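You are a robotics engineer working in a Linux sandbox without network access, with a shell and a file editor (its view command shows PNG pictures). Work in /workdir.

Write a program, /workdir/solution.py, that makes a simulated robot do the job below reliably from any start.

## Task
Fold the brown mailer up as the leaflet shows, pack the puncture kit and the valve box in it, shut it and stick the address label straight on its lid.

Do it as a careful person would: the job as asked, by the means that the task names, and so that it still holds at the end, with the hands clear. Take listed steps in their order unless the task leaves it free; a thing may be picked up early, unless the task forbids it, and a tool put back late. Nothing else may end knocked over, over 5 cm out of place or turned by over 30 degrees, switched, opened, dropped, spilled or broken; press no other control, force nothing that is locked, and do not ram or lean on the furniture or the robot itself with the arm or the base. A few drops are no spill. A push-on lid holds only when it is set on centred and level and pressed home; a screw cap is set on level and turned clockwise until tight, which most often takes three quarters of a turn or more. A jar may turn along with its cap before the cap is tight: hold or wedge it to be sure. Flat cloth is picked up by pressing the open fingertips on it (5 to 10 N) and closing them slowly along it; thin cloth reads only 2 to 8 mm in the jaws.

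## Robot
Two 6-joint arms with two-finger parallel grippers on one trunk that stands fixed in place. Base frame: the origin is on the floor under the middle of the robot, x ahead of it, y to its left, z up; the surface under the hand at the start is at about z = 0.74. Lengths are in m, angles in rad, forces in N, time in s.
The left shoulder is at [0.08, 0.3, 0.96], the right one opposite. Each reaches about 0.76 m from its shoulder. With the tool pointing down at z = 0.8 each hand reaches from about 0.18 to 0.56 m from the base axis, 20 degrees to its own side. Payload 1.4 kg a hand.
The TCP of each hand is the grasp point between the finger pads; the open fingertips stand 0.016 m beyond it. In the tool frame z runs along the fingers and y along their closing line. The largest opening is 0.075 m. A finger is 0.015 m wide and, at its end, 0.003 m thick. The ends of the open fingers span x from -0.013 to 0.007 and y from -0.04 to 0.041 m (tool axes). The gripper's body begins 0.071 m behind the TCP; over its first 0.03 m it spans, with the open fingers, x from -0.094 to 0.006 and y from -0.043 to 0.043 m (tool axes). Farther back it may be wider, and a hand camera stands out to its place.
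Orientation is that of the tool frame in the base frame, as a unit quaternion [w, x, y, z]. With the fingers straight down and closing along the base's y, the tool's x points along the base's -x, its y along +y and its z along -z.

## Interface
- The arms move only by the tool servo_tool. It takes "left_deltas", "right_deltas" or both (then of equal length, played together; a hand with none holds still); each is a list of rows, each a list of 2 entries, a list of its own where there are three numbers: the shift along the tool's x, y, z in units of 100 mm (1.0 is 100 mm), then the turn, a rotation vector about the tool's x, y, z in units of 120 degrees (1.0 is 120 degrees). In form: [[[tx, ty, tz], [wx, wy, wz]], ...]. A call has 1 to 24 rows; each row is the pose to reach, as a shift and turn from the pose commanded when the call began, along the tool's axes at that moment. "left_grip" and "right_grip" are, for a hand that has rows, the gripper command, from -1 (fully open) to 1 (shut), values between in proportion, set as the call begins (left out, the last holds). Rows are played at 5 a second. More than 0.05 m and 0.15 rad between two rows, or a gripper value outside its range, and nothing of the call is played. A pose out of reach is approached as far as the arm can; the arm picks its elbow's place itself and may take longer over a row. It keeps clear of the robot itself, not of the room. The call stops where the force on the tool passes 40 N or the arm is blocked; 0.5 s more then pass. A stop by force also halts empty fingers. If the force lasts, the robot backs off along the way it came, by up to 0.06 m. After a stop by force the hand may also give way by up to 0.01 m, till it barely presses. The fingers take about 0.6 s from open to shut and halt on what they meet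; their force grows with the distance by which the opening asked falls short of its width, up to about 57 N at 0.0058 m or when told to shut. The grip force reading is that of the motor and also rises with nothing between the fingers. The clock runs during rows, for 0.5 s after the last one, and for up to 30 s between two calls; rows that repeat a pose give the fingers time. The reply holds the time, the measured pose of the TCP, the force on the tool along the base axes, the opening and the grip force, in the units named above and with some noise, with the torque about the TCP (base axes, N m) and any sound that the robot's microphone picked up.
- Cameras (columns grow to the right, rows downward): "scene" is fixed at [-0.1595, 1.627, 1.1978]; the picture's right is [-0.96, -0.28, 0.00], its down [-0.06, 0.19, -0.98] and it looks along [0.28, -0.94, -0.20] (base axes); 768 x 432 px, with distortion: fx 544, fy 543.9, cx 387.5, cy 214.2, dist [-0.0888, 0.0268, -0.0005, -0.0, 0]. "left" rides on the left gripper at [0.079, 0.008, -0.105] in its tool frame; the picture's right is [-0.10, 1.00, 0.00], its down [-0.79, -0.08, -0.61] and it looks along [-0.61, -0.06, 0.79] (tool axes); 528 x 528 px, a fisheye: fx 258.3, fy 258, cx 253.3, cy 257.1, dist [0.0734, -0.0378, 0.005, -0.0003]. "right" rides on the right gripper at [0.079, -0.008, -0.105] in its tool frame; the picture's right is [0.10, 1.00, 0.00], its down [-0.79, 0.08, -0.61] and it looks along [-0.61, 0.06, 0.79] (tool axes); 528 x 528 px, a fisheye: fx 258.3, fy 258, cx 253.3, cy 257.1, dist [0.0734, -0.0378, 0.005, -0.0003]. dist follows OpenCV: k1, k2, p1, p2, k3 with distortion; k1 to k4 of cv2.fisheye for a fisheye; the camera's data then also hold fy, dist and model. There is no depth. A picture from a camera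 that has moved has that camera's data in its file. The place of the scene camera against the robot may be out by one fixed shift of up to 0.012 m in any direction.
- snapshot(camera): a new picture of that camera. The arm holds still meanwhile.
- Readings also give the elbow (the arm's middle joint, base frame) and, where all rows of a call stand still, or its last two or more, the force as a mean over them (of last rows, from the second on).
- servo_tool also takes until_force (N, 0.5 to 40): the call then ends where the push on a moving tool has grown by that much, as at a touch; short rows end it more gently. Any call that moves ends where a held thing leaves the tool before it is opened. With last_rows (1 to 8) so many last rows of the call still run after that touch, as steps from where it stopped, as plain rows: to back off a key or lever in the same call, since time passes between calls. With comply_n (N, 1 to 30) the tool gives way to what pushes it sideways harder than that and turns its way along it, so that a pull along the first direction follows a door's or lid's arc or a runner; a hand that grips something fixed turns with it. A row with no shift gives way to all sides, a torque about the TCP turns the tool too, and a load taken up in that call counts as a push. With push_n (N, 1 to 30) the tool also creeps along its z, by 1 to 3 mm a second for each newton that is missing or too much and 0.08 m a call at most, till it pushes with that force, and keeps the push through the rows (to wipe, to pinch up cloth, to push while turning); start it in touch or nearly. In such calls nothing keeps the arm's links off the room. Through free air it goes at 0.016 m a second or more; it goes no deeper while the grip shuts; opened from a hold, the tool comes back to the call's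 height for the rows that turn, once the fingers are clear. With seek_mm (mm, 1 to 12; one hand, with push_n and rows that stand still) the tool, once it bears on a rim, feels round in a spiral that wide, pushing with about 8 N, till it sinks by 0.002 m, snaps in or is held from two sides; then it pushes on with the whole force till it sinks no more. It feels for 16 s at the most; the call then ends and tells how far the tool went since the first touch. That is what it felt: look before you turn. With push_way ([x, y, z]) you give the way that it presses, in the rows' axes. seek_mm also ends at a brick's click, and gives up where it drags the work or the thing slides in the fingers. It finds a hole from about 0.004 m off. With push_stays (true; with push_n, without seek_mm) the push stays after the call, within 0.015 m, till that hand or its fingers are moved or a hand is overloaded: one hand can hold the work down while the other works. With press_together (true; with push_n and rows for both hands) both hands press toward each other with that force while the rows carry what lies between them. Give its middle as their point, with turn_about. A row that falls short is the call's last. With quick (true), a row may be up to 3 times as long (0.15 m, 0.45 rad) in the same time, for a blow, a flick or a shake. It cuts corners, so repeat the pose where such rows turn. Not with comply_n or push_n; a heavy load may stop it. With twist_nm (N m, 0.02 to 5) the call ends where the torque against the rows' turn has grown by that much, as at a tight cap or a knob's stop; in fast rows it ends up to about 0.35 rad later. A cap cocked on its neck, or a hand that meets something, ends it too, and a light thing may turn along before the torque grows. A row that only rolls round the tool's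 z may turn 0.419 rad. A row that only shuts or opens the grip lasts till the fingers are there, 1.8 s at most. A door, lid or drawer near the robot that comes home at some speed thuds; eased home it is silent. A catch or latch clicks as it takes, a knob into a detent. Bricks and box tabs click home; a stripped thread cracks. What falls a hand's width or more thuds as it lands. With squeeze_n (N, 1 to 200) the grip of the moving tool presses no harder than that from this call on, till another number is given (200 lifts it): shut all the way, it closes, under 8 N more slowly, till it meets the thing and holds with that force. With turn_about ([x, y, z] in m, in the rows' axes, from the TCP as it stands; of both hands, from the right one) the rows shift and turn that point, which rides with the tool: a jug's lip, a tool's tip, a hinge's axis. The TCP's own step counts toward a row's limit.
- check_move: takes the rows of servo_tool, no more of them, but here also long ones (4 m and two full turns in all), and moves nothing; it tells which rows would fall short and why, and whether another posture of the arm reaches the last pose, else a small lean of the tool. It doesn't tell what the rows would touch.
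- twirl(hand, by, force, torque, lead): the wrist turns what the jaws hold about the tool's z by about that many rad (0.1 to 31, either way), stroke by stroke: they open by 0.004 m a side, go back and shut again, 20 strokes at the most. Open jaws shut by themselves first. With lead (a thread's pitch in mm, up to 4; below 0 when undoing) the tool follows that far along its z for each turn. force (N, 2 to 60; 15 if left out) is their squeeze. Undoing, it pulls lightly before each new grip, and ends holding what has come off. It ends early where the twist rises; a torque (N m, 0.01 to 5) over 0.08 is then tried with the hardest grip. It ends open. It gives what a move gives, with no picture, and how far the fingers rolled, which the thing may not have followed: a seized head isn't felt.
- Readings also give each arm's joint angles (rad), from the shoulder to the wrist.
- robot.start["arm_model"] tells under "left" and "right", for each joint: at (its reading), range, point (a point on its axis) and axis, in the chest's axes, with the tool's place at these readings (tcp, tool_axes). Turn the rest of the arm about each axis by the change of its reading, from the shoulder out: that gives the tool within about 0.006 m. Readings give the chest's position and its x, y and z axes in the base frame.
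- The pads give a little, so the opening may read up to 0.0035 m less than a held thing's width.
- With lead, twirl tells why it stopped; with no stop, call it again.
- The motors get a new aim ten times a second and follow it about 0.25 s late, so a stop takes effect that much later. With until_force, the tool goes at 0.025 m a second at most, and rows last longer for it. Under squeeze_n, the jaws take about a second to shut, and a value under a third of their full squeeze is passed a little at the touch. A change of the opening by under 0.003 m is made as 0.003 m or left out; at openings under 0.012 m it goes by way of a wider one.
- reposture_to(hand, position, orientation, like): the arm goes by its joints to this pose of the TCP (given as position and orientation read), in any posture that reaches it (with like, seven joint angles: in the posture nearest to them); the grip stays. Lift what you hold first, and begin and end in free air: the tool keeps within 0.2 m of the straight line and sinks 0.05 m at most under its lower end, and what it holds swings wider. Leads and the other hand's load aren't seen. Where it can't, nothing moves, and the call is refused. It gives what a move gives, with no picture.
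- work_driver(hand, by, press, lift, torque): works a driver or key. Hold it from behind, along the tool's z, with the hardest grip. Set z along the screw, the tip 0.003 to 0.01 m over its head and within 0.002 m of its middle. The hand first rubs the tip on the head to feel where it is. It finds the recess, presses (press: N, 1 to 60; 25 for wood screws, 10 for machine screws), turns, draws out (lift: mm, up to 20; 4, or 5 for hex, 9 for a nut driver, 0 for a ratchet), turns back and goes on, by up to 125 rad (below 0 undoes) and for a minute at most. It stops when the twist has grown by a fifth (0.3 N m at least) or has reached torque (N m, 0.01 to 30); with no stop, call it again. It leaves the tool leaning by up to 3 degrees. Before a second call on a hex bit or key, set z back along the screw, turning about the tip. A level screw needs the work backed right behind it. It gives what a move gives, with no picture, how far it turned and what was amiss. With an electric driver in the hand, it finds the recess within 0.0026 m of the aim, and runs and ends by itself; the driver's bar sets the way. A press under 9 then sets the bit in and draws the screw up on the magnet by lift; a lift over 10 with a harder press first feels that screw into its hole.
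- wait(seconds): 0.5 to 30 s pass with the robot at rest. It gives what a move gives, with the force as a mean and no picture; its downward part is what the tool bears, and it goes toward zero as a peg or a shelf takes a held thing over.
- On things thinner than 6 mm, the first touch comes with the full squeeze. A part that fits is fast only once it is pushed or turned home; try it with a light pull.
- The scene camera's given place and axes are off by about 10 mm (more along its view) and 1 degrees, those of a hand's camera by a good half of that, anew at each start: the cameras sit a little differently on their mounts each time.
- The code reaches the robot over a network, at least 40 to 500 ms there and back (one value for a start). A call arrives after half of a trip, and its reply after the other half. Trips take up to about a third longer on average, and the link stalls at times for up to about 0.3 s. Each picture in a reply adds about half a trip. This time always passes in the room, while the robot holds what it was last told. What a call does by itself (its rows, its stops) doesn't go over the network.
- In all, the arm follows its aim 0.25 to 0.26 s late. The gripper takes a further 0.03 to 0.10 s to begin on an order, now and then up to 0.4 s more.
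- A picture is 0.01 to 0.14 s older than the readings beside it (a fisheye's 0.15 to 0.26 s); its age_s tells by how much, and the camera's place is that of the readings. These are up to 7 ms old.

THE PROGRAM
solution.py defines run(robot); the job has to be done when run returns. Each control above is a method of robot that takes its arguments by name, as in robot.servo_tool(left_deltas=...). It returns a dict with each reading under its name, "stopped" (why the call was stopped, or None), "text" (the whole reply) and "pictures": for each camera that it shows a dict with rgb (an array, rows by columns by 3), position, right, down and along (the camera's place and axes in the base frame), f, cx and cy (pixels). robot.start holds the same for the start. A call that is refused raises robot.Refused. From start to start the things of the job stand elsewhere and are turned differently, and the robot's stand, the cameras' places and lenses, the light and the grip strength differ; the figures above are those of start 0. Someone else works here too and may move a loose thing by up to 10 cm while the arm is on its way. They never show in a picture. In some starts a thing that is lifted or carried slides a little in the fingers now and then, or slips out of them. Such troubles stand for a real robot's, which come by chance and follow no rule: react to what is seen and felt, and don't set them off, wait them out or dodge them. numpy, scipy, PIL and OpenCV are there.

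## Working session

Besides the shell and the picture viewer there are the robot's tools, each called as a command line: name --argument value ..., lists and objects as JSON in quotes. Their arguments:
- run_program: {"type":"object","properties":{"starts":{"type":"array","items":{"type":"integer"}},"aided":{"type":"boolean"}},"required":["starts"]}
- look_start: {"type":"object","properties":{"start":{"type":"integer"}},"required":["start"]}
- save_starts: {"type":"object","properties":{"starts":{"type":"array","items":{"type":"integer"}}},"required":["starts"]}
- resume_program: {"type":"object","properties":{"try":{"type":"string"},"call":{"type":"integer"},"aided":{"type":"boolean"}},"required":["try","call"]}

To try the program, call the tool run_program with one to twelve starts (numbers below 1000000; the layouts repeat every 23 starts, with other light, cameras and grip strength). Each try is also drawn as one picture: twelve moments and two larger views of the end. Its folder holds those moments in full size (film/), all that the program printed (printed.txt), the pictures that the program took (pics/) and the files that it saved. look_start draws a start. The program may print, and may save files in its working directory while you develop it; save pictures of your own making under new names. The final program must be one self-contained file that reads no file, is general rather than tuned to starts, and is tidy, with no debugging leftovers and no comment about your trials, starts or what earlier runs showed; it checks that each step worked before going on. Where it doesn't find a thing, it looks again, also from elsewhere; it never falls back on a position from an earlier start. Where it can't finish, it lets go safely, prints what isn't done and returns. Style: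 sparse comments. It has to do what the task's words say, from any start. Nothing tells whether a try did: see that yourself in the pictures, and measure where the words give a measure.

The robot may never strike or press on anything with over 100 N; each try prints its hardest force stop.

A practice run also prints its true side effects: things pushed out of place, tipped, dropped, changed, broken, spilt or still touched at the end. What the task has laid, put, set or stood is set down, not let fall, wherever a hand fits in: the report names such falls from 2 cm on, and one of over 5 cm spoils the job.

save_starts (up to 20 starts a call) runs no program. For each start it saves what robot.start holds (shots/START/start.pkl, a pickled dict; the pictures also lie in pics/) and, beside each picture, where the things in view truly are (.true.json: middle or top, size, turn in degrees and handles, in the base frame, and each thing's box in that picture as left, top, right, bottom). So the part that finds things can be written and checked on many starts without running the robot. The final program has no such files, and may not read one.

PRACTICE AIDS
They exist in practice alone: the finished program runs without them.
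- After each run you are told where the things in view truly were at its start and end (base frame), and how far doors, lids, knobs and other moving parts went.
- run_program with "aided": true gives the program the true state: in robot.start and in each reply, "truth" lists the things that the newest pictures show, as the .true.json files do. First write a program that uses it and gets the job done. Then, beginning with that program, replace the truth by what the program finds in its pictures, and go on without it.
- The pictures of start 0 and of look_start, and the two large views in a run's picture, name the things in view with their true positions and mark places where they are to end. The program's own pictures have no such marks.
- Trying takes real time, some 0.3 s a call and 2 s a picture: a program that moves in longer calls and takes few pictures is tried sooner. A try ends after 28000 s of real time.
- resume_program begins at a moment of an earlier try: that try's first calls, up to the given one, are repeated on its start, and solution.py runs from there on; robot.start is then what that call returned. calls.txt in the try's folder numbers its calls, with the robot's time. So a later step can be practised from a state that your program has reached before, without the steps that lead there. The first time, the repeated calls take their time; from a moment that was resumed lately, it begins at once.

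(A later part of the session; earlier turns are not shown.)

```bash
cd /workdir/dev && n=$(grep -n "^class Shut" p5_steps.py | cut -d: -f1) && sed -n "$n,804p" p5_steps.py
```

```text
class Shut(Step):
    """A fingertip turns the tuck flap down; the jaws close on it and the lid as on a wedge, take that into the mailer, and press the lid home."""
    name, after = "lid", {"lid": 88, "tuck": 90}
    HINGE, LID, SHANK, TUCK = vec(-61.5, 56.5), 119.7, 33, 120
    # While the wedge is let go: the lid's angle, the hand's lean, the jaws' gap and the force on the lid.
    HOME = ((76, 27, 40, 3), (79, 13, 48, 3), (83, 0, 58, 4), (91, 0, 68, 8))
    need, spots = 0.012, [(0.38, 0.03, -95), (0.4, 0.18, -140), (0.4, -0.15, -40)]

    def __init__(self, state):
        self.rest = lid, tuck = deg(state[2 + np.array([INDEX["lid"], INDEX["tuck"]])])
        self.marks = [(lid + np.clip(45 - lid, 0, 16) * t ** 0.5, tuck + t * (self.TUCK - tuck)) for t in (0.2, 0.45, 0.7, 0.95)]
        ways, marks = sides(-90, (-25, 0, 25), range(-30, 41, 10)), [self.rest, self.marks[-1], (55, self.TUCK), (74, self.TUCK), (90, 92)]
        keys = stacked([stacked([self.on_tuck(way, *self.rest, 14), self.on_tuck(way, *marks[1]), self.wedge(way, 55),
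                                 self.wedge(way, 74), self.on_lid(way, *self.HOME[-1])]) for way in ways])
        centres, states = hand_balls(*keys[:3]), [bent(state, lid=lid, tuck=tuck) for lid, tuck in marks]
        room = np.min([from_card(centres[:, k], [state], skip=8) for k, state in enumerate(states)], 0)
        self.offer(ways, keys, states, np.minimum(2 * room - 0.012, ENOUGH) - 1e-4 * np.abs([way.pitch for way in ways]))
        if lid > 8:
            # On a lid that leans forward the push would shove the mailer back.
            self.hold = Press(states, list(product((-81, 81), (-35, 0, 35))), 14, TOP, TILTS[np.abs(TILTS[:, 0, 0]) < 0.5])

    def lean(self, lid):
        return lid + self.TUCK / 2 - 90

    def on_tuck(self, way, lid, tuck, off=0):
        """The force is the one that bends both creases so far from their rest."""
        shank = self.SHANK * polar(90 - lid - tuck) + (CARD / 2 + off) * polar(180 - lid - tuck)
        levers = np.array([self.LID * polar(90 - lid) + shank, shank])
        push = np.linalg.solve(levers[:, ::-1] * (1, -1), (185, 170) * np.minimum((vec(lid, tuck) - self.rest) / (18, 48), 1))
        return way.key(*self.HINGE + levers[0], self.lean(self.marks[-1][0]), 46, push)

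    def wedge(self, way, lid):
        lever = self.LID * polar(90 - lid) - self.SHANK * polar(90 - self.lean(lid))
        return way.key(*self.HINGE + lever, self.lean(lid), 34, (0, -230 / max(lever[0], 55)), 0)

    def on_lid(self, way, lid, lean, gap, force):
        return way.key(*self.HINGE + (self.LID - self.SHANK - 4) * polar(90 - lid) + CARD / 2 * polar(180 - lid), lean, gap, (0, -force), -1)

    def tuck_in(self, job, arm, way):
        job.follow(arm, [self.on_tuck(way, *self.rest)], 0.02)
        for mark in self.marks:
            job.follow(arm, [self.on_tuck(way, *mark)], 0.03)
        job.squeeze(arm, 10, 34)
        job.eyes.moved(5 * MM, 3)
        for lid in np.linspace(self.marks[-1][0], 74, 7):
            job.follow(arm, [self.wedge(way, lid)], 0.04)
            if norm(arm.tip - arm.aim[0]) > 0.022:
                job.body.play({arm: [arm.pose]}, 0.04)
                raise Snag("the lid won't go down")
        for mark in self.HOME:
            job.follow(arm, [self.on_lid(way, *mark)], 0.03, squeeze_n=200)
        job.dwell(5)

    def do(self, job, arm, way, seat):
        job.approach(arm, self.on_tuck(way, *self.rest, 14))
        try:
            self.tuck_in(job, arm, way)
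        finally:
            job.unclasp(arm, 75)
            job.leave(arm, -0.06 * arm.aim[1][:, 2])


class Dab(Step):
    """Both fingertips press on the shut lid, at one place after another."""
    after = {"lid": 90}

    def __init__(self, state, name, points, force, gap):
        self.name, self.points, self.force, self.gap = name, points, force, gap
        ways = [tool(heading, pitch) for heading, pitch in product((90, -90), (-15, 0, 15, 30))]
        keys = stacked([stacked([self.at(R, points[0], 25), self.at(R, points[-1], 0, force)]) for R in ways])
        self.offer(ways, keys, [state] * 2, ENOUGH - 0.01 * (1 + keys.R[:, 0, 2, 2]))

    def at(self, R, point, lift, force=0):
        return stylus((*point, TOP + lift), R, -force * UP)._replace(gap=self.gap * MM)

    def do(self, job, arm, way, seat):
        job.approach(arm, self.at(way, self.points[0], 25))
        for point in self.points:
            job.follow(arm, [self.at(way, point, lift, force) for lift, force in ((9, 0), (0, 0), (0, self.force))], 0.03, rest=3)
            job.follow(arm, [self.at(way, point, lift) for lift in (0, 9)], 0.04)
        job.leave(arm)


class Label(Step):
    """The label's free end is lifted on one finger and pinched; it is peeled off and laid down from its far end."""
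    name, ACROSS, FAR, FREE = "label", 18, -58.5, 96

    def __init__(self, state, label):
        self.label, self.state = label, state
        self.hold = Press([state], [(self.ACROSS + x, y) for x in (-20, 0) for y in (5, 20)], 10, TOP)

    def at_feeder(self, way, u, z, gap=0):
        key, turn = way[0].key(u, z, way[1], gap), rz(self.label.yaw - self.state[2])
        origin = rz(-self.state[2]) @ (self.label.centre - vec(*self.state[:2], TABLE)) - 0.075 * UP
        return key._replace(tip=origin + turn @ key.tip, R=turn @ key.R)

    def at_lid(self, way, slope, lift=0, back=0, gap=0):
        """The hand with the label's far end on the lid and its chord at this slope."""
        bend = rad(90 - way[2] - slope)
        u, z = vec(self.FAR + back, TOP + lift) + self.FREE * (1 - 0.09 * bend ** 2) * polar(slope)
        key = way[0].key(u, z, way[2], gap)
        return key._replace(tip=key.tip + vec(self.ACROSS * MM, 0, 0))

    def best(self, room, pose, least=-1):
        self.state = np.r_[pose[:3], self.state[3:]]
        ways = list(product(sides(-90, (0,), (-30, -20, -10, 0, 10, 20, 30)), (22, 30), (35, 45)))
        keys = stacked([stacked([self.at_feeder(way, 55, 63, 36), self.at_feeder(way, 0, 190), self.at_lid(way, 55), self.at_lid(way, 8)]) for way in ways])
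        self.offer(ways, keys, [self.state] * 4, ENOUGH + 1e-4 * np.array([lean + laying - 75 - abs(side.pitch) for side, lean, laying in ways]))
        return super().best(room.without("feeder"), pose, least)

    def sight(self, job, arm):
        view = job.eyes.view(arm)
        share = self.label.trace(view, view.glow, 0.2, height_sd=4 * MM)
        log("  label", share, self.label.centre * 1e3, deg(self.label.yaw))  # DEV
        if share < 0.5:
            raise Missing("label")
        self.state = job.state

    def peel(self, job, arm, way):
        self.state = job.state
        job.room.go(arm, *placed(self.at_feeder(way, 68, 110, 36), self.state), 36 * MM)
        self.sight(job, arm)
        job.follow(arm, [self.at_feeder(way, 66, 85, 36)], 0.03)
        job.body.settle(arm)
        self.sight(job, arm)
        job.follow(arm, [self.at_feeder(way, 63, 66, 36), self.at_feeder(way, 55, 63, 36)], 0.02)
        job.body.settle(arm, within=MM)
        job.follow(arm, [self.at_feeder(way, 50, 70, 36), self.at_feeder(way, 44, 84, 36)], 0.02)
        job.squeeze(arm, 10)
        job.follow(arm, [self.at_feeder(way, u, z) for u, z in ((28, 105), (15, 135), (0, 165), (0, 190))], 0.04, 1)
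        arm.cargo = vec(*product((-0.038, 0, 0.038), [0], (0.02, 0.06, 0.1))) @ ry(rad(way[0].pitch))
        peek(); job.eyes.view(arm); log(TRUTH["address label"])  # DEV

    def lay(self, job, arm, way):
        slope = 90 - way[2] + 8
        job.room.go(arm, *placed(self.at_lid(way, slope, 40), job.state), speed=0.08)
        job.body.settle(arm)
        job.look(arm)
        job.follow(arm, [self.at_lid(way, slope, 8)], 0.03, 1)
        job.body.settle(arm, within=MM)
        job.follow(arm, [self.at_lid(way, angle) for angle in (slope, 45, 35, 25, 15, 8)], 0.03, 1)
        peek(); job.eyes.view(arm); log(TRUTH["address label"])  # DEV

    def perform(self, job, arm, way, seat):
        holder = job.room.other(arm)
        job.park(holder)
        self.peel(job, arm, way)
        self.lay(job, arm, way)
        self.hold.take(job, holder, seat)
        job.unclasp(arm, 16)
        job.follow(arm, [self.at_lid(way, 8, 0, back, 16) for back in (0, 50)], 0.02)
        job.park(arm)
        self.hold.release(job, holder, seat)
```

```bash
cd /workdir/dev && cat p3_room.py p6_survey.py
```

```text
# ---------------------------------------------------------------- keeping clear

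# Balls (x, y, z, radius) in mm from the fingertip, in the tool's axes.
FINGER_BALLS = vec((0, 2, -4, 4), (0, 3, -15, 6), (-10, 3, -22, 6), (-2, 6, -32, 8), (-20, 5, -36, 7), (-4, 10, -50, 10),
                   (-22, 9, -52, 9), (-40, 6, -50, 8), (-6, 13, -72, 13), (-30, 13, -72, 13), (-55, 10, -70, 11),
                   (-72, 8, -72, 9), (-87, 6, -76, 7))
BODY_BALLS = vec(*[(x, y, -102, 16) for x in (-79, -56, -32, -9) for y in (-28, 0, 28)],
                 (0, 0, -141, 11), (30, 0, -139, 13), (60, 0, -137, 14), (91, 0, -135, 22),
                 (-44, 0, -135, 29), (-44, 0, -160, 29), (-44, 0, -185, 29))
RADII = np.r_[FINGER_BALLS[:, 3], FINGER_BALLS[:, 3], BODY_BALLS[:, 3], 31, 31, 30, 40, [38] * 5, 50, 30, 20] * MM
FINGERS = 2 * len(FINGER_BALLS)
LINK = np.arange(len(RADII)) >= FINGERS + len(BODY_BALLS) - 4
# The robot keeps its own links farther apart than it does its hands.
KEEP_OFF = np.r_[0.009 * LINK[:-3], 0.02, 0.025, 0.03]
WIDE = 0.075


def hand_balls(tip, R, gap):
    finger = FINGER_BALLS[:, :3] * MM
    local = np.vstack([finger, finger * vec(1, -1, 1), BODY_BALLS[:, :3] * MM])
    local = local + np.multiply.outer(gap, np.outer(np.repeat([0.5, -0.5, 0], [len(finger)] * 2 + [len(BODY_BALLS)]), (0, 1, 0)))
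    return tip[..., None, :] + local @ np.swapaxes(R, -1, -2)


def balls(side, q, gap):
    """Centres of the balls that cover a hand and its forearm."""
    points, axes, R = chain(side, q)
    shoulder, elbow, knuckle, wrist = (points[..., k, None, :] for k in (1, 2, 3, 4))
    motor = wrist + side * axes[..., 4, None, :] * vec([0.04], [0.068]) + 0.1 * (knuckle - wrist)
    bow = np.cross(axes[..., 2, None, :], elbow - knuckle) * vec(0, 0.03, 0.06, 0.06, 0.06, 0.04, 0)[:, None]
    return np.concatenate([hand_balls(points[..., 5, :] + R @ HAND, R, gap), motor, (wrist + knuckle) / 2,
                           knuckle + (elbow - knuckle) * np.linspace(0, 1, 7)[:, None] + bow,
                           elbow + (shoulder - elbow) * vec([0.25], [0.5])], -2)


class Block:
    """An upright box."""

    def __init__(self, x, y, yaw, size, floor=TABLE):
        self.centre, self.yaw, self.half = vec(x, y, floor + size[2] / 2), yaw, vec(*size) / 2

    def distance(self, points):
        return norm(np.maximum(np.abs((points - self.centre) @ rz(self.yaw)) - self.half, 0))

    @property
    def pose(self):
        return np.r_[self.centre[:2], self.yaw]

    def silhouette(self, eye):
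        """Points on the outline as seen from eye, in the block's axes, and the way that each edge runs."""
        facing = (eye - self.centre) @ rz(self.yaw) * vec([1], [-1]) > self.half
        points, ways = [], []
        for k, a, b in product(range(3), (0, 1), (0, 1)):
            i, j = (k + 1) % 3, (k + 2) % 3
            if facing[a, i] != facing[b, j]:
                for t in np.linspace(-0.85, 0.85, int(self.half[k] / (2 * MM))):
                    points.append(np.roll((t, 1 - 2 * a, 1 - 2 * b), k) * self.half)
                    ways.append(np.eye(3)[k])
        return np.array(points), np.array(ways)

    def trace(self, view, image, least, reaches=(26, 16, 10, 6, 4, 3), height_sd=1.5 * MM):
        """Move the block so that its outline lies where the image falls off. Gives the share of it that matches."""
        start = np.r_[self.centre, self.yaw]
        x, info = start.copy(), np.diag(vec(0.03, 0.03, height_sd, 0.5) ** -2)
        for reach in reaches:
            local, ways = self.silhouette(view.p)

            def pixels(x, ahead=0):
                return view.project(x[:3] + (local + ahead * ways) @ rz(-x[3]))

            normal = unit((pixels(x, MM) - pixels(x)) @ rz(1.571)[:2, :2])
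            normal *= np.sign(((pixels(x) - view.project(x[:3])) * normal).sum(1))[:, None]
            steps = np.arange(-reach - 2, reach + 2.1, 0.5)
            line = view.sample(image, pixels(x)[:, None] + normal[:, None] * steps[None, :, None])
            score = (line[:, 1:-5] - line[:, 5:-1]) / 2 + (line[:, :-6] - line[:, 6:]) / 2
            offset, height = peak(score * np.exp(-0.5 * (steps[3:-3] / (1.5 * reach)) ** 2), steps[3:-3])
            target = pixels(x) + normal * offset[:, None]
            seen = view.inside(pixels(x))
            for _ in range(3):
                error = ((pixels(x) - target) * normal).sum(1)
                J = np.transpose([((pixels(x + d) - target) * normal).sum(1) - error for d in np.eye(4) * 1e-5]) / 1e-5
                weight = seen * (height > least) / (1 + (4 * error / reach) ** 2) / (reach / 2) ** 2
                x -= np.linalg.solve(info + J.T @ (J * weight[:, None]), info @ (x - start) + J.T @ (weight * error))
            self.centre, self.yaw = x[:3].copy(), x[3]
        return np.sum(seen & (height > least) & (np.abs(error) < 1 + 1.2 * MM * norm(J[:, :3]))) / max(seen.sum(), 0.7 * len(seen))

    def outline(self, inset=0):
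        corners = vec((1, 1, 0), (-1, 1, 0), (-1, -1, 0), (1, -1, 0)) * (self.half - inset)
        edges = [np.linspace(a, b, int(norm(b - a) / 0.015) + 2) for a, b in zip(corners, np.roll(corners, 1, 0))]
        return self.centre + np.vstack(edges) @ rz(-self.yaw)

    def frame(self):
        return np.vstack([self.outline() + level * self.half * UP for level in (-1, 0, 1)])


SHELF = Block(0, 0, 0, (0.3, 0.84, 0.063), 0.83)
SHELF_MARGIN = 0.022


def card_distance(shape, points, without=()):
    best = np.full(points.shape[:-1], np.inf)
    for k, name in enumerate(NAMES):
        if name not in without:
            local = (points - shape.t[k]) @ shape.R[k]
            best = np.minimum(best, np.hypot(np.maximum(beyond_outline(k, local[..., :2]), 0), local[..., 2]))
    return best - CARD / 2 * MM


def apart(a, b):
    """Least room between two arms' balls; b may hold several poses."""
    pad = RADII + KEEP_OFF
    b = b.reshape(-1, 3)
    squares = (a * a).sum(-1)[..., None] + (b * b).sum(-1) - 2 * a @ b.T
    return (np.sqrt(np.maximum(squares, 0)) - pad[:, None] - np.resize(pad, len(b))).min((-1, -2))


class Room:
    """What the arms must stay clear of, and ways round it."""
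    # By how much chance may sway the choice among plans, so that one that has failed isn't made again.
    whim, chance = 0, np.random.default_rng(0)

    def __init__(self, body, eyes):
        self.body, self.eyes = body, eyes
        self.blocks = {}
        self.table = Block(0.5, 0, 0, (0.7, 1, 0))

    def without(self, *names):
        room = copy(self)
        room.blocks = {name: block for name, block in self.blocks.items() if name not in names}
        return room

    def swayed(self, scores):
        return scores - self.whim * self.chance.random(np.shape(scores))

    def on_table(self, points):
        """How far the points are inside the table's edge."""
        return (self.table.half - np.abs((points - self.table.centre) @ rz(self.table.yaw)))[..., :2].min(-1)

    def set_off(self, view, hide=True):
        """Mark where the view has bare table behind the mailer, and what other things may hide."""
        view.backdrop = np.zeros_like(view.clear)
        cv2.fillPoly(view.backdrop, [np.int32(view.project(self.table.outline(0.015)))], 1)
        for name, block in [("shelf", SHELF), *self.blocks.items()]:
            view.paint(view.clear if hide and name in ("shelf", "feeder") else view.backdrop, block.frame())
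        return view

    def other(self, arm):
        return self.body.arms[arm.side > 0]

    def standing(self, arm):
        return balls(arm.side, np.array([inverse(arm.side, *pose) for pose in (arm.aim, arm.command)]), arm.gap)

    def free(self, centres):
        """Room between the balls and everything but the mailer, the other arm and, for fingers, the table."""
        room = SHELF.distance(centres) - SHELF_MARGIN
        room[..., FINGERS:] = np.minimum(room, centres[..., 2] - TABLE)[..., FINGERS:]
        room[..., 0] = np.minimum(room[..., 0], self.on_table(centres[..., 0, :]) + 0.02 + 10 * np.maximum(centres[..., 0, 2] - TABLE - 8 * MM, 0))
        for block in self.blocks.values():
            room = np.minimum(room, block.distance(centres))
        return (room - RADII).min(-1)

    def clearance(self, arm, q, gap):
        centres, shapes = balls(arm.side, q, gap), self.eyes.shapes
        near = np.min([centres[..., 2] - TABLE] + [card_distance(shape, centres) for shape in shapes], 0) - RADII
        room = [near.min(-1), self.free(centres), apart(centres, self.standing(self.other(arm)))]
        if arm.cargo is not None:
            tip, R = forward(arm.side, q)
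            points = tip[..., None, :] + arm.cargo @ np.swapaxes(R, -1, -2)
            room += [card_distance(shapes[0], points).min(-1)] + [block.distance(points).min(-1) for block in self.blocks.values()]
        return np.min(room, 0)

    def home(self, arm):
        return vec(0.27, 0.34 * arm.side, 0.97), DOWN

    def route(self, arm, goal, gap, margin=0.018, detours=0):
        """Joint angles along a short way to the goal that keeps clear; it may be tight only near its ends."""
        side, poses = arm.side, [arm.aim, goal, self.home(arm)]
        for (tip, R), length in product(poses[:2], (0.03, 0.07, 0.13, 0.22)):
            back = unit((foot(side) - tip) * vec(1, 1, 0))
            for way in (UP, -R[:, 2], unit(UP + back), unit(UP - self.eyes.shape.R[0][:, 1]), unit(vec(0, side, 0.4))):
                poses.append((tip + length * way, R))
            poses.append((tip + length * UP + 0.3 * length * back, tool(deg(np.arctan2(-back[1], -back[0])), 25)))
        nodes = np.array([inverse(side, *pose) for pose in poses])
        if detours:
            more = nodes[self.chance.integers(2, size=400)] + self.chance.normal(size=(400, 6)) * self.chance.uniform(0.05, 0.45, (400, 1))
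            nodes = np.vstack([nodes, more[self.clearance(arm, more, gap) > margin][:detours]])
        nodes = np.vstack([nodes[:2], nodes[2:][leeway(nodes[2:]) > 0.03]])
        ends = balls(side, nodes[:2], gap)
        tight = self.clearance(arm, nodes[:2], gap) - 1.5 * MM
        marks = balls(side, nodes, gap)[:, [0, FINGERS - 1, FINGERS + 15, -12]]
        lengths = norm(marks[:, None] - marks[None]).max(-1) + 0.02 * norm(nodes[:, None] - nodes[None])

        def steps(i, j):
            return nodes[i] + np.linspace(0, 1, int(lengths[i, j] / 0.008) + 2)[1:, None] * (nodes[j] - nodes[i])

        def lack(i, j):
            q = steps(i, j)
            gone = norm(balls(side, q, gap)[:, None, :FINGERS] - ends[None, :, :FINGERS]).max(-1)
            needed = np.minimum(margin, (tight + 0.12 * gone).min(1))
            return max(0, (needed - self.clearance(arm, q, gap)).max())

        queue, reached = [(0, 0, False, [0])], set()
        while True:
            _, cost, checked, way = heappop(queue)
            if way[-1] in reached:
                continue
            if not checked and len(way) > 1:
                cost += 100 * lack(*way[-2:])
                heappush(queue, (cost + lengths[way[-1], 1], cost, True, way))
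                continue
            if way[-1] == 1:
                log("   route", way, "cost %.2f" % cost, "tight", tight * 1e3, "DETOUR" * bool(detours))  # DEV
                legs = list(zip(way, way[1:]))
                if not detours and max(lack(*leg) for leg in legs) > 0.008:
                    return self.route(arm, goal, gap, margin, 40)
                return np.vstack([steps(*leg) for leg in legs])
            reached.add(way[-1])
            for j in set(range(len(nodes))) - reached:
                onward = cost + lengths[way[-1], j] + 0.02
                heappush(queue, (onward + lengths[j, 1], onward, False, way + [j]))

    def go(self, arm, tip, R, gap=None, speed=0.14):
        """Take the hand to a pose through free air, opening it to gap once it is clear of things."""
        def roomy(q):
            return np.minimum(self.clearance(arm, q, arm.gap), self.clearance(arm, q, gap)) > 0.014

        if gap is not None and abs(gap - arm.gap) > 4 * MM and not roomy(inverse(arm.side, *arm.aim)):
            way = self.route(arm, self.home(arm), arm.gap)
            self.body.play({arm: list(zip(*forward(arm.side, way[:roomy(way).argmax() + 1])))}, speed)
        way = self.route(arm, (tip, R), arm.gap if gap is None else gap)
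        self.body.play({arm: list(zip(*forward(arm.side, way)))}, speed, None if gap is None else {arm: 1 - 2 * gap / WIDE})


# ---------------------------------------------------------------- finding things

CELL = 0.004
MAP = np.stack(np.meshgrid(np.arange(0.1, 0.9, CELL), np.arange(-0.68, 0.68, CELL), [0.0], indexing="ij"), -1)[:, :, 0]
BOXES = {"puncture kit": ((0.095, 0.05, 0.016), 1), "valve box": ((0.085, 0.045, 0.016), -1)}
FEEDER = 0.075


def mosaic(views, images, z):
    """What the views' images show at the level z, cell by cell; masked where none does."""
    layers = []
    for view, image in zip(views, images):
        pixels = view.project(MAP + z * UP)
        layers.append(np.ma.array(view.sample(image, pixels), mask=~view.inside(pixels)))
    return np.ma.median(np.ma.stack(layers), 0)


def rectangle(width, depth, y=0.0):
    return vec((1, -1), (1, 1), (-1, 1), (-1, -1)) * (width / 2, depth / 2) + (0, y)


def stamp(outlines, yaw, size):
    """Outlines turned by yaw, as cells round the middle of a square."""
    cells = np.zeros((2 * size + 1,) * 2, np.uint8)
    for outline in outlines:
        cv2.fillConvexPoly(cells, np.int32(16 * ((outline @ rz(-yaw)[:2, :2])[:, ::-1] / CELL + size)), 1, shift=4)
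    return cells


def search(image, inner, outer, yaws, allowed=True):
    """For each yaw, best first: by how much the image is higher inside the inner outlines than in the rest of the outer, and where."""
    size, found = int(norm(np.vstack(outer)).max() / CELL) + 1, []
    for yaw in rad(yaws):
        inside = stamp(inner, yaw, size)
        ring = stamp(outer, yaw, size) & (1 - inside)
        score = cv2.filter2D(np.float32(image), -1, np.float32(inside / inside.sum() - ring / ring.sum()), borderType=cv2.BORDER_CONSTANT)
        k = np.unravel_index(np.where(allowed, score, -np.inf).argmax(), score.shape)
        found.append((score[k], np.r_[MAP[k][:2], yaw]))
    return sorted(found, key=lambda hit: -hit[0])


def blank_poses(views):
    """The likeliest poses of the flat blank."""
    wider = [outline + 0.03 * np.sign(outline - outline.mean(0)) for outline in OUTLINES]
    votes = [cv2.resize(view.votes, view.clear.shape) for view in views]
    poses = []
    for score, pose in search(mosaic(views, votes, TABLE).filled(0), OUTLINES, wider, np.arange(-180, 180, 5)):
        if all(travel(pose, other) > 0.06 for other in poses):
            log("  blank", score)  # DEV
            poses.append(pose)
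    return poses[:4]


def box_colour(view, name):
    return np.clip(BOXES[name][1] * view.red, 0, 0.35)


def find_box(views, name, table):
    """The box from the view that shows it best; glare may leave no more of its colour than an outline."""
    size, best = BOXES[name][0], (0, None)
    for view in views:
        colour = box_colour(view, name)
        pixels = np.argwhere(colour > 0.12)[:, ::-1]
        points = view.on_level(pixels, TABLE + size[2] / 2)
        keep = view.inside(pixels) & (table.distance(points) < 0.02)
        pixels, points, mask = pixels[keep], points[keep], np.zeros(colour.shape, np.uint8)
        mask[pixels[:, 1], pixels[:, 0]] = 1
        parts = cv2.connectedComponents(cv2.dilate(mask, np.ones((5, 5))))[1][pixels[:, 1], pixels[:, 0]]
        for part in np.flatnonzero(np.bincount(parts) > 40):
            centre, sides, angle = cv2.minAreaRect(np.float32(points[parts == part, :2]))
            if 0.7 * size[0] < max(sides) < 1.7 * size[0] and 0.6 * size[1] < min(sides) < 2 * size[1]:
                block = Block(*centre, rad(angle + 90 * (sides[1] > sides[0])), size)
                share = block.trace(view, colour, 0.05, (10, 6, 4, 3))
                merit = (share - 0.5) / norm(block.centre - view.p) ** 2
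                if merit > best[0]:
                    best = merit, block
    log("  box", name, best[0])  # DEV
    return best[1]


def find_label(views, table):
    glow = mosaic(views, [view.glow - np.median(view.glow) for view in views], TABLE + FEEDER).filled(0)
    score, pose = search(glow, [rectangle(0.076, 0.114)], [rectangle(0.116, 0.114, 0.026)], np.arange(-165, -14, 5),
                         table.distance(MAP + TABLE * UP) < 0.03)[0]
    log("  label", score)  # DEV
    return Block(*pose, (0.076, 0.114, 0), TABLE + FEEDER) if score > 0.45 else None


def biggest(cells):
    _, parts, stats, _ = cv2.connectedComponentsWithStats(np.uint8(cells), connectivity=4)
    return (parts == 1 + stats[1:, cv2.CC_STAT_AREA].argmax()) if len(stats) > 1 else parts > 0


def find_table(views, shape):
    """The table, and the leaflet that stands on it."""
    apart_from = card_distance(shape, MAP + TABLE * UP)
    colour = [np.maximum(view.card / 4, np.abs(view.red) - 0.05) for view in views]
    grey = (mosaic(views, colour, TABLE).filled(1) < 0.04) & (MAP[..., 0] > 0.15)
    top = biggest(cv2.morphologyEx(np.uint8(grey), cv2.MORPH_OPEN, np.ones((9, 9))) | (apart_from < 0.012))
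    points = MAP[top & grey]

    def bounds(yaw, points, share):
        return np.percentile((points @ rz(yaw))[:, :2], (share, 100 - share), 0)

    def block(yaw, low, high, height, floor):
        return Block(*rz(yaw)[:2, :2] @ (low + high) / 2, yaw, (*high - low, height), floor)

    yaw = min(rad(np.arange(-30, 31)), key=lambda yaw: np.diff(bounds(yaw, points, 0.5), axis=0).prod())
    table = block(yaw, *bounds(yaw, points, 0.5), 0, TABLE)
    hidden = biggest(cv2.morphologyEx(np.uint8(~top & (table.distance(MAP + TABLE * UP) < MM)), cv2.MORPH_OPEN, np.ones((17, 17))))
    if not hidden.any():
        return table, None
    points = MAP[hidden]

    def foot_at(yaw):
        depth = points @ rz(yaw)[:, 0]
        return points[depth < depth.min() + 0.025]

    yaw = max(rad(np.arange(-40, 41, 2)), key=lambda yaw: len(foot_at(yaw)))
    low, high = bounds(yaw, foot_at(yaw), 0)
    return table, block(yaw, low, high + (0.15, 0), 0.28, TABLE)
```

```bash
cd /workdir/dev && n=$(grep -n "^class Eyes" p2_eyes.py | cut -d: -f1) && sed -n "$n,509p" p2_eyes.py; cat /workdir/tmp/ed.py; cat vw.py; cat lg.sh
```

```text
class Eyes:
    """One Gaussian belief over the mailer's state and both arms' calibration, refined by every picture."""
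    # The state before creases were bent, till their new angles have been seen.
    former = None

    def __init__(self, body):
        self.body = body
        self.x = np.r_[np.zeros(STATE), CAL_MEAN, CAL_MEAN]
        self.P = np.diag(np.r_[np.full(STATE, 1e-4), CAL_SD, CAL_SD] ** 2)
        self.lens, self.fixed = {}, set()
        for arm in body.arms:
            picture = body.robot.start["pictures"][arm.name]
            self.lens[arm] = self.place(arm, View(picture, self.place(arm, View(picture)).table_colour()))

    @property
    def shape(self):
        return Shape(self.x[:STATE])

    @property
    def shapes(self):
        """The shapes that the mailer may have, the likeliest first."""
        if self.former is None:
            return [self.shape]
        return [Shape(np.r_[self.x[:3], creases]) for creases in np.linspace(self.x[3:STATE], self.former[3:], 3)]

    def cal_slice(self, arm):
        start = STATE + CAL * (arm.side < 0)
        return slice(start, start + CAL)

    def adopt(self, x, P):
        self.x, self.P = x, P
        for arm in self.body.arms:
            self.body.rebase(arm, x[self.cal_slice(arm)].copy())

    def doubt(self, k, sd, value=None):
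        self.P[k, :] = self.P[:, k] = 0
        self.P[k, k] = sd ** 2
        if value is not None:
            self.x[k] = value

    def expect(self, sd=8, **angles):
        if self.former is None:
            self.former = self.x[:STATE].copy()
        for name in angles.keys() - self.fixed:
            self.doubt(2 + INDEX[name], rad(sd), None if angles[name] is None else rad(angles[name]))

    def fix(self, *names):
        """These creases are locked at a right angle."""
        self.expect(0.3, **dict.fromkeys(names, 90))
        self.fixed.update(names)

    def moved(self, shift=3 * MM, turn=2, pose=(None,) * 3):
        for k, sd in enumerate((shift, shift, rad(turn))):
            self.doubt(k, sd, pose[k])

    def angle(self, name):
        return deg(self.x[2 + INDEX[name]])

    def view(self, arm, cargo=False):
        """A new picture; what the hands carry is masked out unless that is to be seen."""
        picture = self.body.hear(self.body.robot.snapshot(camera=arm.name))["pictures"][arm.name]
        view = self.place(arm, View(picture, self.lens[arm].white))
        for holder in self.body.arms:
            if holder.cargo is not None and not cargo:
                view.paint(view.clear, holder.tip + 1.1 * holder.cargo @ holder.pose[1].T)
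        record(self, view, picture)  # DEV
        return view

    def place(self, arm, view):
        """Give a view its true pose, and mask what the arms hide."""
        R = view.R @ arm.mount[1].T
        view.arm, view.way, view.gap, view.load = arm, arm.way.copy(), arm.gap, arm.load
        view.q = inverse(arm.side, view.p - R @ arm.mount[0], R)
        view.p, view.R = self.camera(view, arm.cal, np.zeros(6))
        centres = np.vstack([balls(a.side, inverse(a.side, *a.pose), a.gap) for a in self.body.arms])
        ahead = norm(centres - view.p) > 0.065
        view.blot(centres[ahead], np.tile(RADII, 2)[ahead] + 1.5 * MM)
        view.paint(view.clear, view.p + (PALM - arm.mount[0]) @ arm.mount[1] @ view.R.T)
        return view

    def camera(self, view, cal, play):
        arm = view.arm
        tip, R = forward(arm.side, view.q + arm.slack(view.q, view.way, cal) - FLEX * view.load + play)
        return tip + R @ (arm.mount[0] + cal[18:21]), R @ rot(cal[21:24]) @ arm.mount[1]

    def camera_motion(self, view):
        """How the camera shifts and turns with the calibration and with the joints' play."""
        points, axes = joint_axes(view.arm.side, view.q)
        joints = np.c_[np.cross(axes, view.p - points), axes].T
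        R, none = view.R @ view.arm.mount[1].T, np.zeros((3, 3))
        sag = gravity_torque(view.arm.side, view.q)
        return np.hstack([joints, -joints * sag, -joints * view.way, np.vstack([R, none]), np.vstack([none, R])]), joints

    def loosen(self, name, sd):
        k = 2 + INDEX[name]
        if name not in self.fixed:
            self.P[k, k] = max(self.P[k, k], rad(sd) ** 2)

    def telling(self, view):
        """The information on the state that a picture from there would give."""
        shape = self.shape
        edges = shape.edges(view)
        J = apply(shape.motion(edges.points, edges.panel), view.slope(edges.points, edges.normal))
        J *= (np.where(edges.plain, 0.2, 0.08) / np.maximum(0.7 * norm(edges.along), 1))[:, None]
        return J.T @ J

    def creases(self, state, views, before, loose, wide):
        """The state with its loose creases, one after another, set as the views bear out best."""
        expected, change = self.x[:STATE], np.r_[0, 0, 0, self.x[3:STATE] - before[3:]]
        if (np.abs(change) > 0.2).sum() > 1:
            state = best_of(np.r_[state[:3], before[3:]] + np.arange(0, 1.25, 0.04)[:, None] * change, views, expected)
        for first in (True, False):
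            for k in loose:
                far = first and (abs(change[k]) > 0.2 or wide or self.P[k, k] > 0.2)
                angles = state[k] + (rad(3) * np.arange(-60, 61) if far else rad(2) * np.arange(-10, 11))
                angles = angles[(angles >= min(-1.2 if "ear" in list(INDEX)[k - 2] else -0.35, state[k])) & (angles <= max(2.3, state[k]))]
                state = best_of(state + np.outer(angles - state[k], np.eye(STATE)[k]), views, expected)
            state = best_pose(state, views, 0.005, 0.03) if loose else state
        return state

    def search(self, views, before, wide=False):
        """Move the belief to the state that the views bear out best, however far off; before is the state that it came from."""
        state = self.x[:STATE].copy()
        loose = [k for k in range(3, STATE) if self.P[k, k] > rad(5) ** 2]
        starts = np.unique([state, before, np.r_[state[:3], before[3:]]], axis=0).tolist()
        if wide:
            starts += [np.r_[state[:3] + (*0.07 * polar(way), rad(turn)), state[3:]] for way in (0, 120, 240) for turn in range(0, 360, 45)]
        roamed = max((best_pose(np.array(start), views) for start in starts), key=partial(likeness, views=views))
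        found = [self.creases(start, views, before, loose, wide) for start in [roamed] + [state] * int(travel(state[:3], roamed[:3]) > 0.012)]
        state = max(found, key=partial(likeness, views=views, panels=np.ones(len(NAMES), bool)))
        self.moved(8 * MM, 4, state[:3])
        for k in loose:
            self.doubt(k, rad(6), state[k])

    def recognise(self, views, before, wide):
        """Search and fit, and once more if some panel isn't where it is believed. Gives the share of the outline that matches."""
        belief = self.x.copy(), self.P.copy()
        for again in (False, True):
            self.search(views, before, wide)
            share = self.fit(views, (6, 4, 3, 3))
            lacking = sum(0.5 * view.expected - view.matched for view in views) > 3
            amiss = {name for name, lacks in zip(NAMES[1:], lacking[1:]) if lacks} - self.fixed
            log("  amiss", amiss, share)  # DEV
            if share < MATCH:
                self.adopt(*map(np.copy, belief))
            if again or not amiss:
                return share
            for name in amiss:
                self.loosen(name, 30)

    def matches(self, view, shape, reach):
        """Points on the card's edges, each in its panel's axes, and the pixels where the picture has them."""
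        edges = shape.edges(view)
        steps, score = contrast(view, edges, reach if reach > 3 else 3)
        offset, height = peak(score * np.exp(-0.5 * (steps / (1.5 * reach)) ** 2), steps)
        found = (height > 1) & (edges.plain | (reach < 7))
        local = apply(shape.R[edges.panel].transpose(0, 2, 1), edges.points - shape.t[edges.panel])
        view.expected = np.bincount(edges.panel, edges.plain, len(NAMES))
        return Edges(*(a[found] for a in edges._replace(points=local, pixels=edges.pixels + edges.normal * offset[:, None])))

    def fit(self, views, reaches=(12, 8, 5, 3, 3)):
        """Refine the belief so that the model's edges lie on those in the views, if enough of its outline then does."""
        n = len(self.x)
        prior = np.r_[self.x, np.zeros(6 * len(views))]
        info = np.diag(np.r_[np.zeros(n), np.tile(PLAY_SD ** -2, len(views))])
        info[:n, :n] = np.linalg.inv(self.P)
        x = prior.copy()

        def place(i, view):
            view.p, view.R = self.camera(view, x[self.cal_slice(view.arm)], x[n + 6 * i:n + 6 * i + 6])

        for reach in reaches:
            shape, found = Shape(x[:STATE]), []
            for i, view in enumerate(views):
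                place(i, view)
                found.append(self.matches(view, shape, reach))
            for _ in range(3):
                shape, H, g = Shape(x[:STATE]), info.copy(), info @ (x - prior)
                for i, (view, edges) in enumerate(zip(views, found)):
                    place(i, view)
                    points = apply(shape.R[edges.panel], edges.points) + shape.t[edges.panel]
                    error = ((view.project(points) - edges.pixels) * edges.normal).sum(1)
                    slope = view.slope(points, edges.normal)
                    by_camera = -np.c_[slope, np.cross(points - view.p, slope)]
                    by_cal, by_play = self.camera_motion(view)
                    J = np.zeros((len(points), len(x)))
                    J[:, :STATE] = apply(shape.motion(points, edges.panel), slope)
                    J[:, self.cal_slice(view.arm)] = by_camera @ by_cal
                    J[:, n + 6 * i:n + 6 * i + 6] = by_camera @ by_play
                    scale = np.hypot(reach / 5, np.where(edges.plain, 0.4, 1) * MM * norm(slope))
                    weight = np.where(edges.plain, 0.25, 0.1) / (scale ** 2 + error ** 2)
                    H += J.T @ (J * weight[:, None])
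                    g += J.T @ (weight * error)
                    view.matched = np.bincount(edges.panel, edges.plain & (np.abs(error) < 2.5 * scale), len(NAMES))
                x -= np.linalg.solve(H, g)
        share = (sum(view.matched.sum() for view in views) + 15) / (sum(view.expected.sum() for view in views) + 15)
        if share > MATCH:
            self.adopt(x[:n], np.linalg.inv(H)[:n, :n])
        else:
            x = prior
        for i, view in enumerate(views):
            place(i, view)
        return share
import os; os.chdir('/workdir/dev')
def sub(f,a,b,new):
    s=open(f).read(); assert s.count(a)==1,(f,a,s.count(a)); i=s.index(a); j=s.index(b,i) if b else len(s)
    open(f,'w').write(s[:i]+new+s[j:])
def rep(f,a,b,n=1):
    s=open(f).read(); assert s.count(a)==n,(f,a,s.count(a)); open(f,'w').write(s.replace(a,b))
# recorded views
exec(open('/workdir/dev/off.py').read())
cv2=S.cv2
_J={}
def jobfor(d):
    if d not in _J:
        n=int(d.split('start')[-1].split('_')[0]); pics={}
        J=job(n%23,False)[0]; C=load(sorted(glob.glob(d+'/cal.pkl')+glob.glob(d+'/m*.pkl'),key=os.path.getmtime)[0])[1]; J.room.table=C.room.table; J.room.blocks={k:b for k,b in C.room.blocks.items() if k in('feeder','leaflet')}; _J[d]=J
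    return _J[d]
def rec(f):
    d=pickle.load(open(f,'rb')); J=jobfor(os.path.dirname(f)); arm=J.body.arms[d['side']<0]; w=d['view']; raw=cv2.imdecode(d['png'],1)
    v=S.View(dict(position=w['p'],right=w['R'][:,0],down=w['R'][:,1],along=w['R'][:,2],f=w['f'][0],fy=w['f'][1],cx=w['c'][0],cy=w['c'][1],dist=w['k'],rgb=raw),w.get('white',J.eyes.lens[arm].white))
    for k in ('q','way','gap','load'): setattr(v,k,w[k])
    v.arm=arm; arm.mount=d['mount']; v.clear&=np.unpackbits(d['clear']).reshape(528,528)
    v.paint(v.clear, v.p + (S.PALM - arm.mount[0]) @ arm.mount[1] @ v.R.T); J.room.set_off(v)
    v.d=d; v.J=J; v.n=int(f[-8:-4]); v.why=d['why']; v.file=f
    return v
def views(run,start,why=None,first=0,last=9999):
    fs=[f for f in sorted(glob.glob(f'/workdir/runs/{run:03d}_start{start}/v_*.pkl')) if first<=int(f[-8:-4])<=last]
    return [rec(f) for f in fs if why is None or pickle.load(open(f,'rb'))['why'] in why]
def sync_near(v,after=True):
    fs=sorted(glob.glob(os.path.dirname(v.file)+'/s_*.pkl')); fs=[f for f in fs if (int(f[-8:-4])>=v.n)==after]
    return pickle.load(open(fs[0 if after else -1],'rb')) if fs else None
def draw(v,state=None,im=None,scale=1):
    im=np.clip(v.rgb[...,::-1],0,255).astype(np.uint8) if im is None else im
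    im=cv2.resize(im,None,fx=scale,fy=scale,interpolation=cv2.INTER_CUBIC)
    if state is not None:
        e=S.Shape(state).edges(v)
        for p,b in zip(e.pixels,e.plain): cv2.circle(im,(int(round((p[0]+.5)*scale-.5)),int(round((p[1]+.5)*scale-.5))),1,(0,255,0) if b else (255,64,0),-1)
    im=np.ascontiguousarray(im[::-1,::-1]); cv2.putText(im,f'{v.n}{v.arm.name[0]} {v.why}',(3,16),0,0.55,(0,255,255),2); return im
def votes(v):
    im=cv2.cvtColor(cv2.resize(np.uint8(127+120*v.votes),(528,528)),cv2.COLOR_GRAY2BGR); im[v.clear==0]=im[v.clear==0]//4+np.uint8(v.rgb[v.clear==0].clip(0,255)*[.7,.7,.7])[:,::-1]; im[v.clear==0,0]=120; return im
def sheet(ims,cols=4,W=390,name='a'):
    ims=[cv2.resize(i,(W,W*i.shape[0]//i.shape[1]),interpolation=cv2.INTER_AREA) for i in ims]
    while len(ims)%cols: ims.append(ims[0]*0)
    cv2.imwrite(f'/workdir/tmp/{name}.png',np.vstack([np.hstack(ims[i:i+cols]) for i in range(0,len(ims),cols)]))
#!/bin/bash
# lg.sh [from-pattern] [max lines]
d=$(ls -d /workdir/runs/* | sort | tail -1); [ -n "$3" ] && d=$(ls -d /workdir/runs/$3*)
awk -v p="${1:-.}" '$0 ~ p {f=1} f' $d/log.txt | grep -v "^ *route\| snap [a-z]* $" | cut -c1-190 | sed 's/  */ /g' | head -${2:-80}
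```

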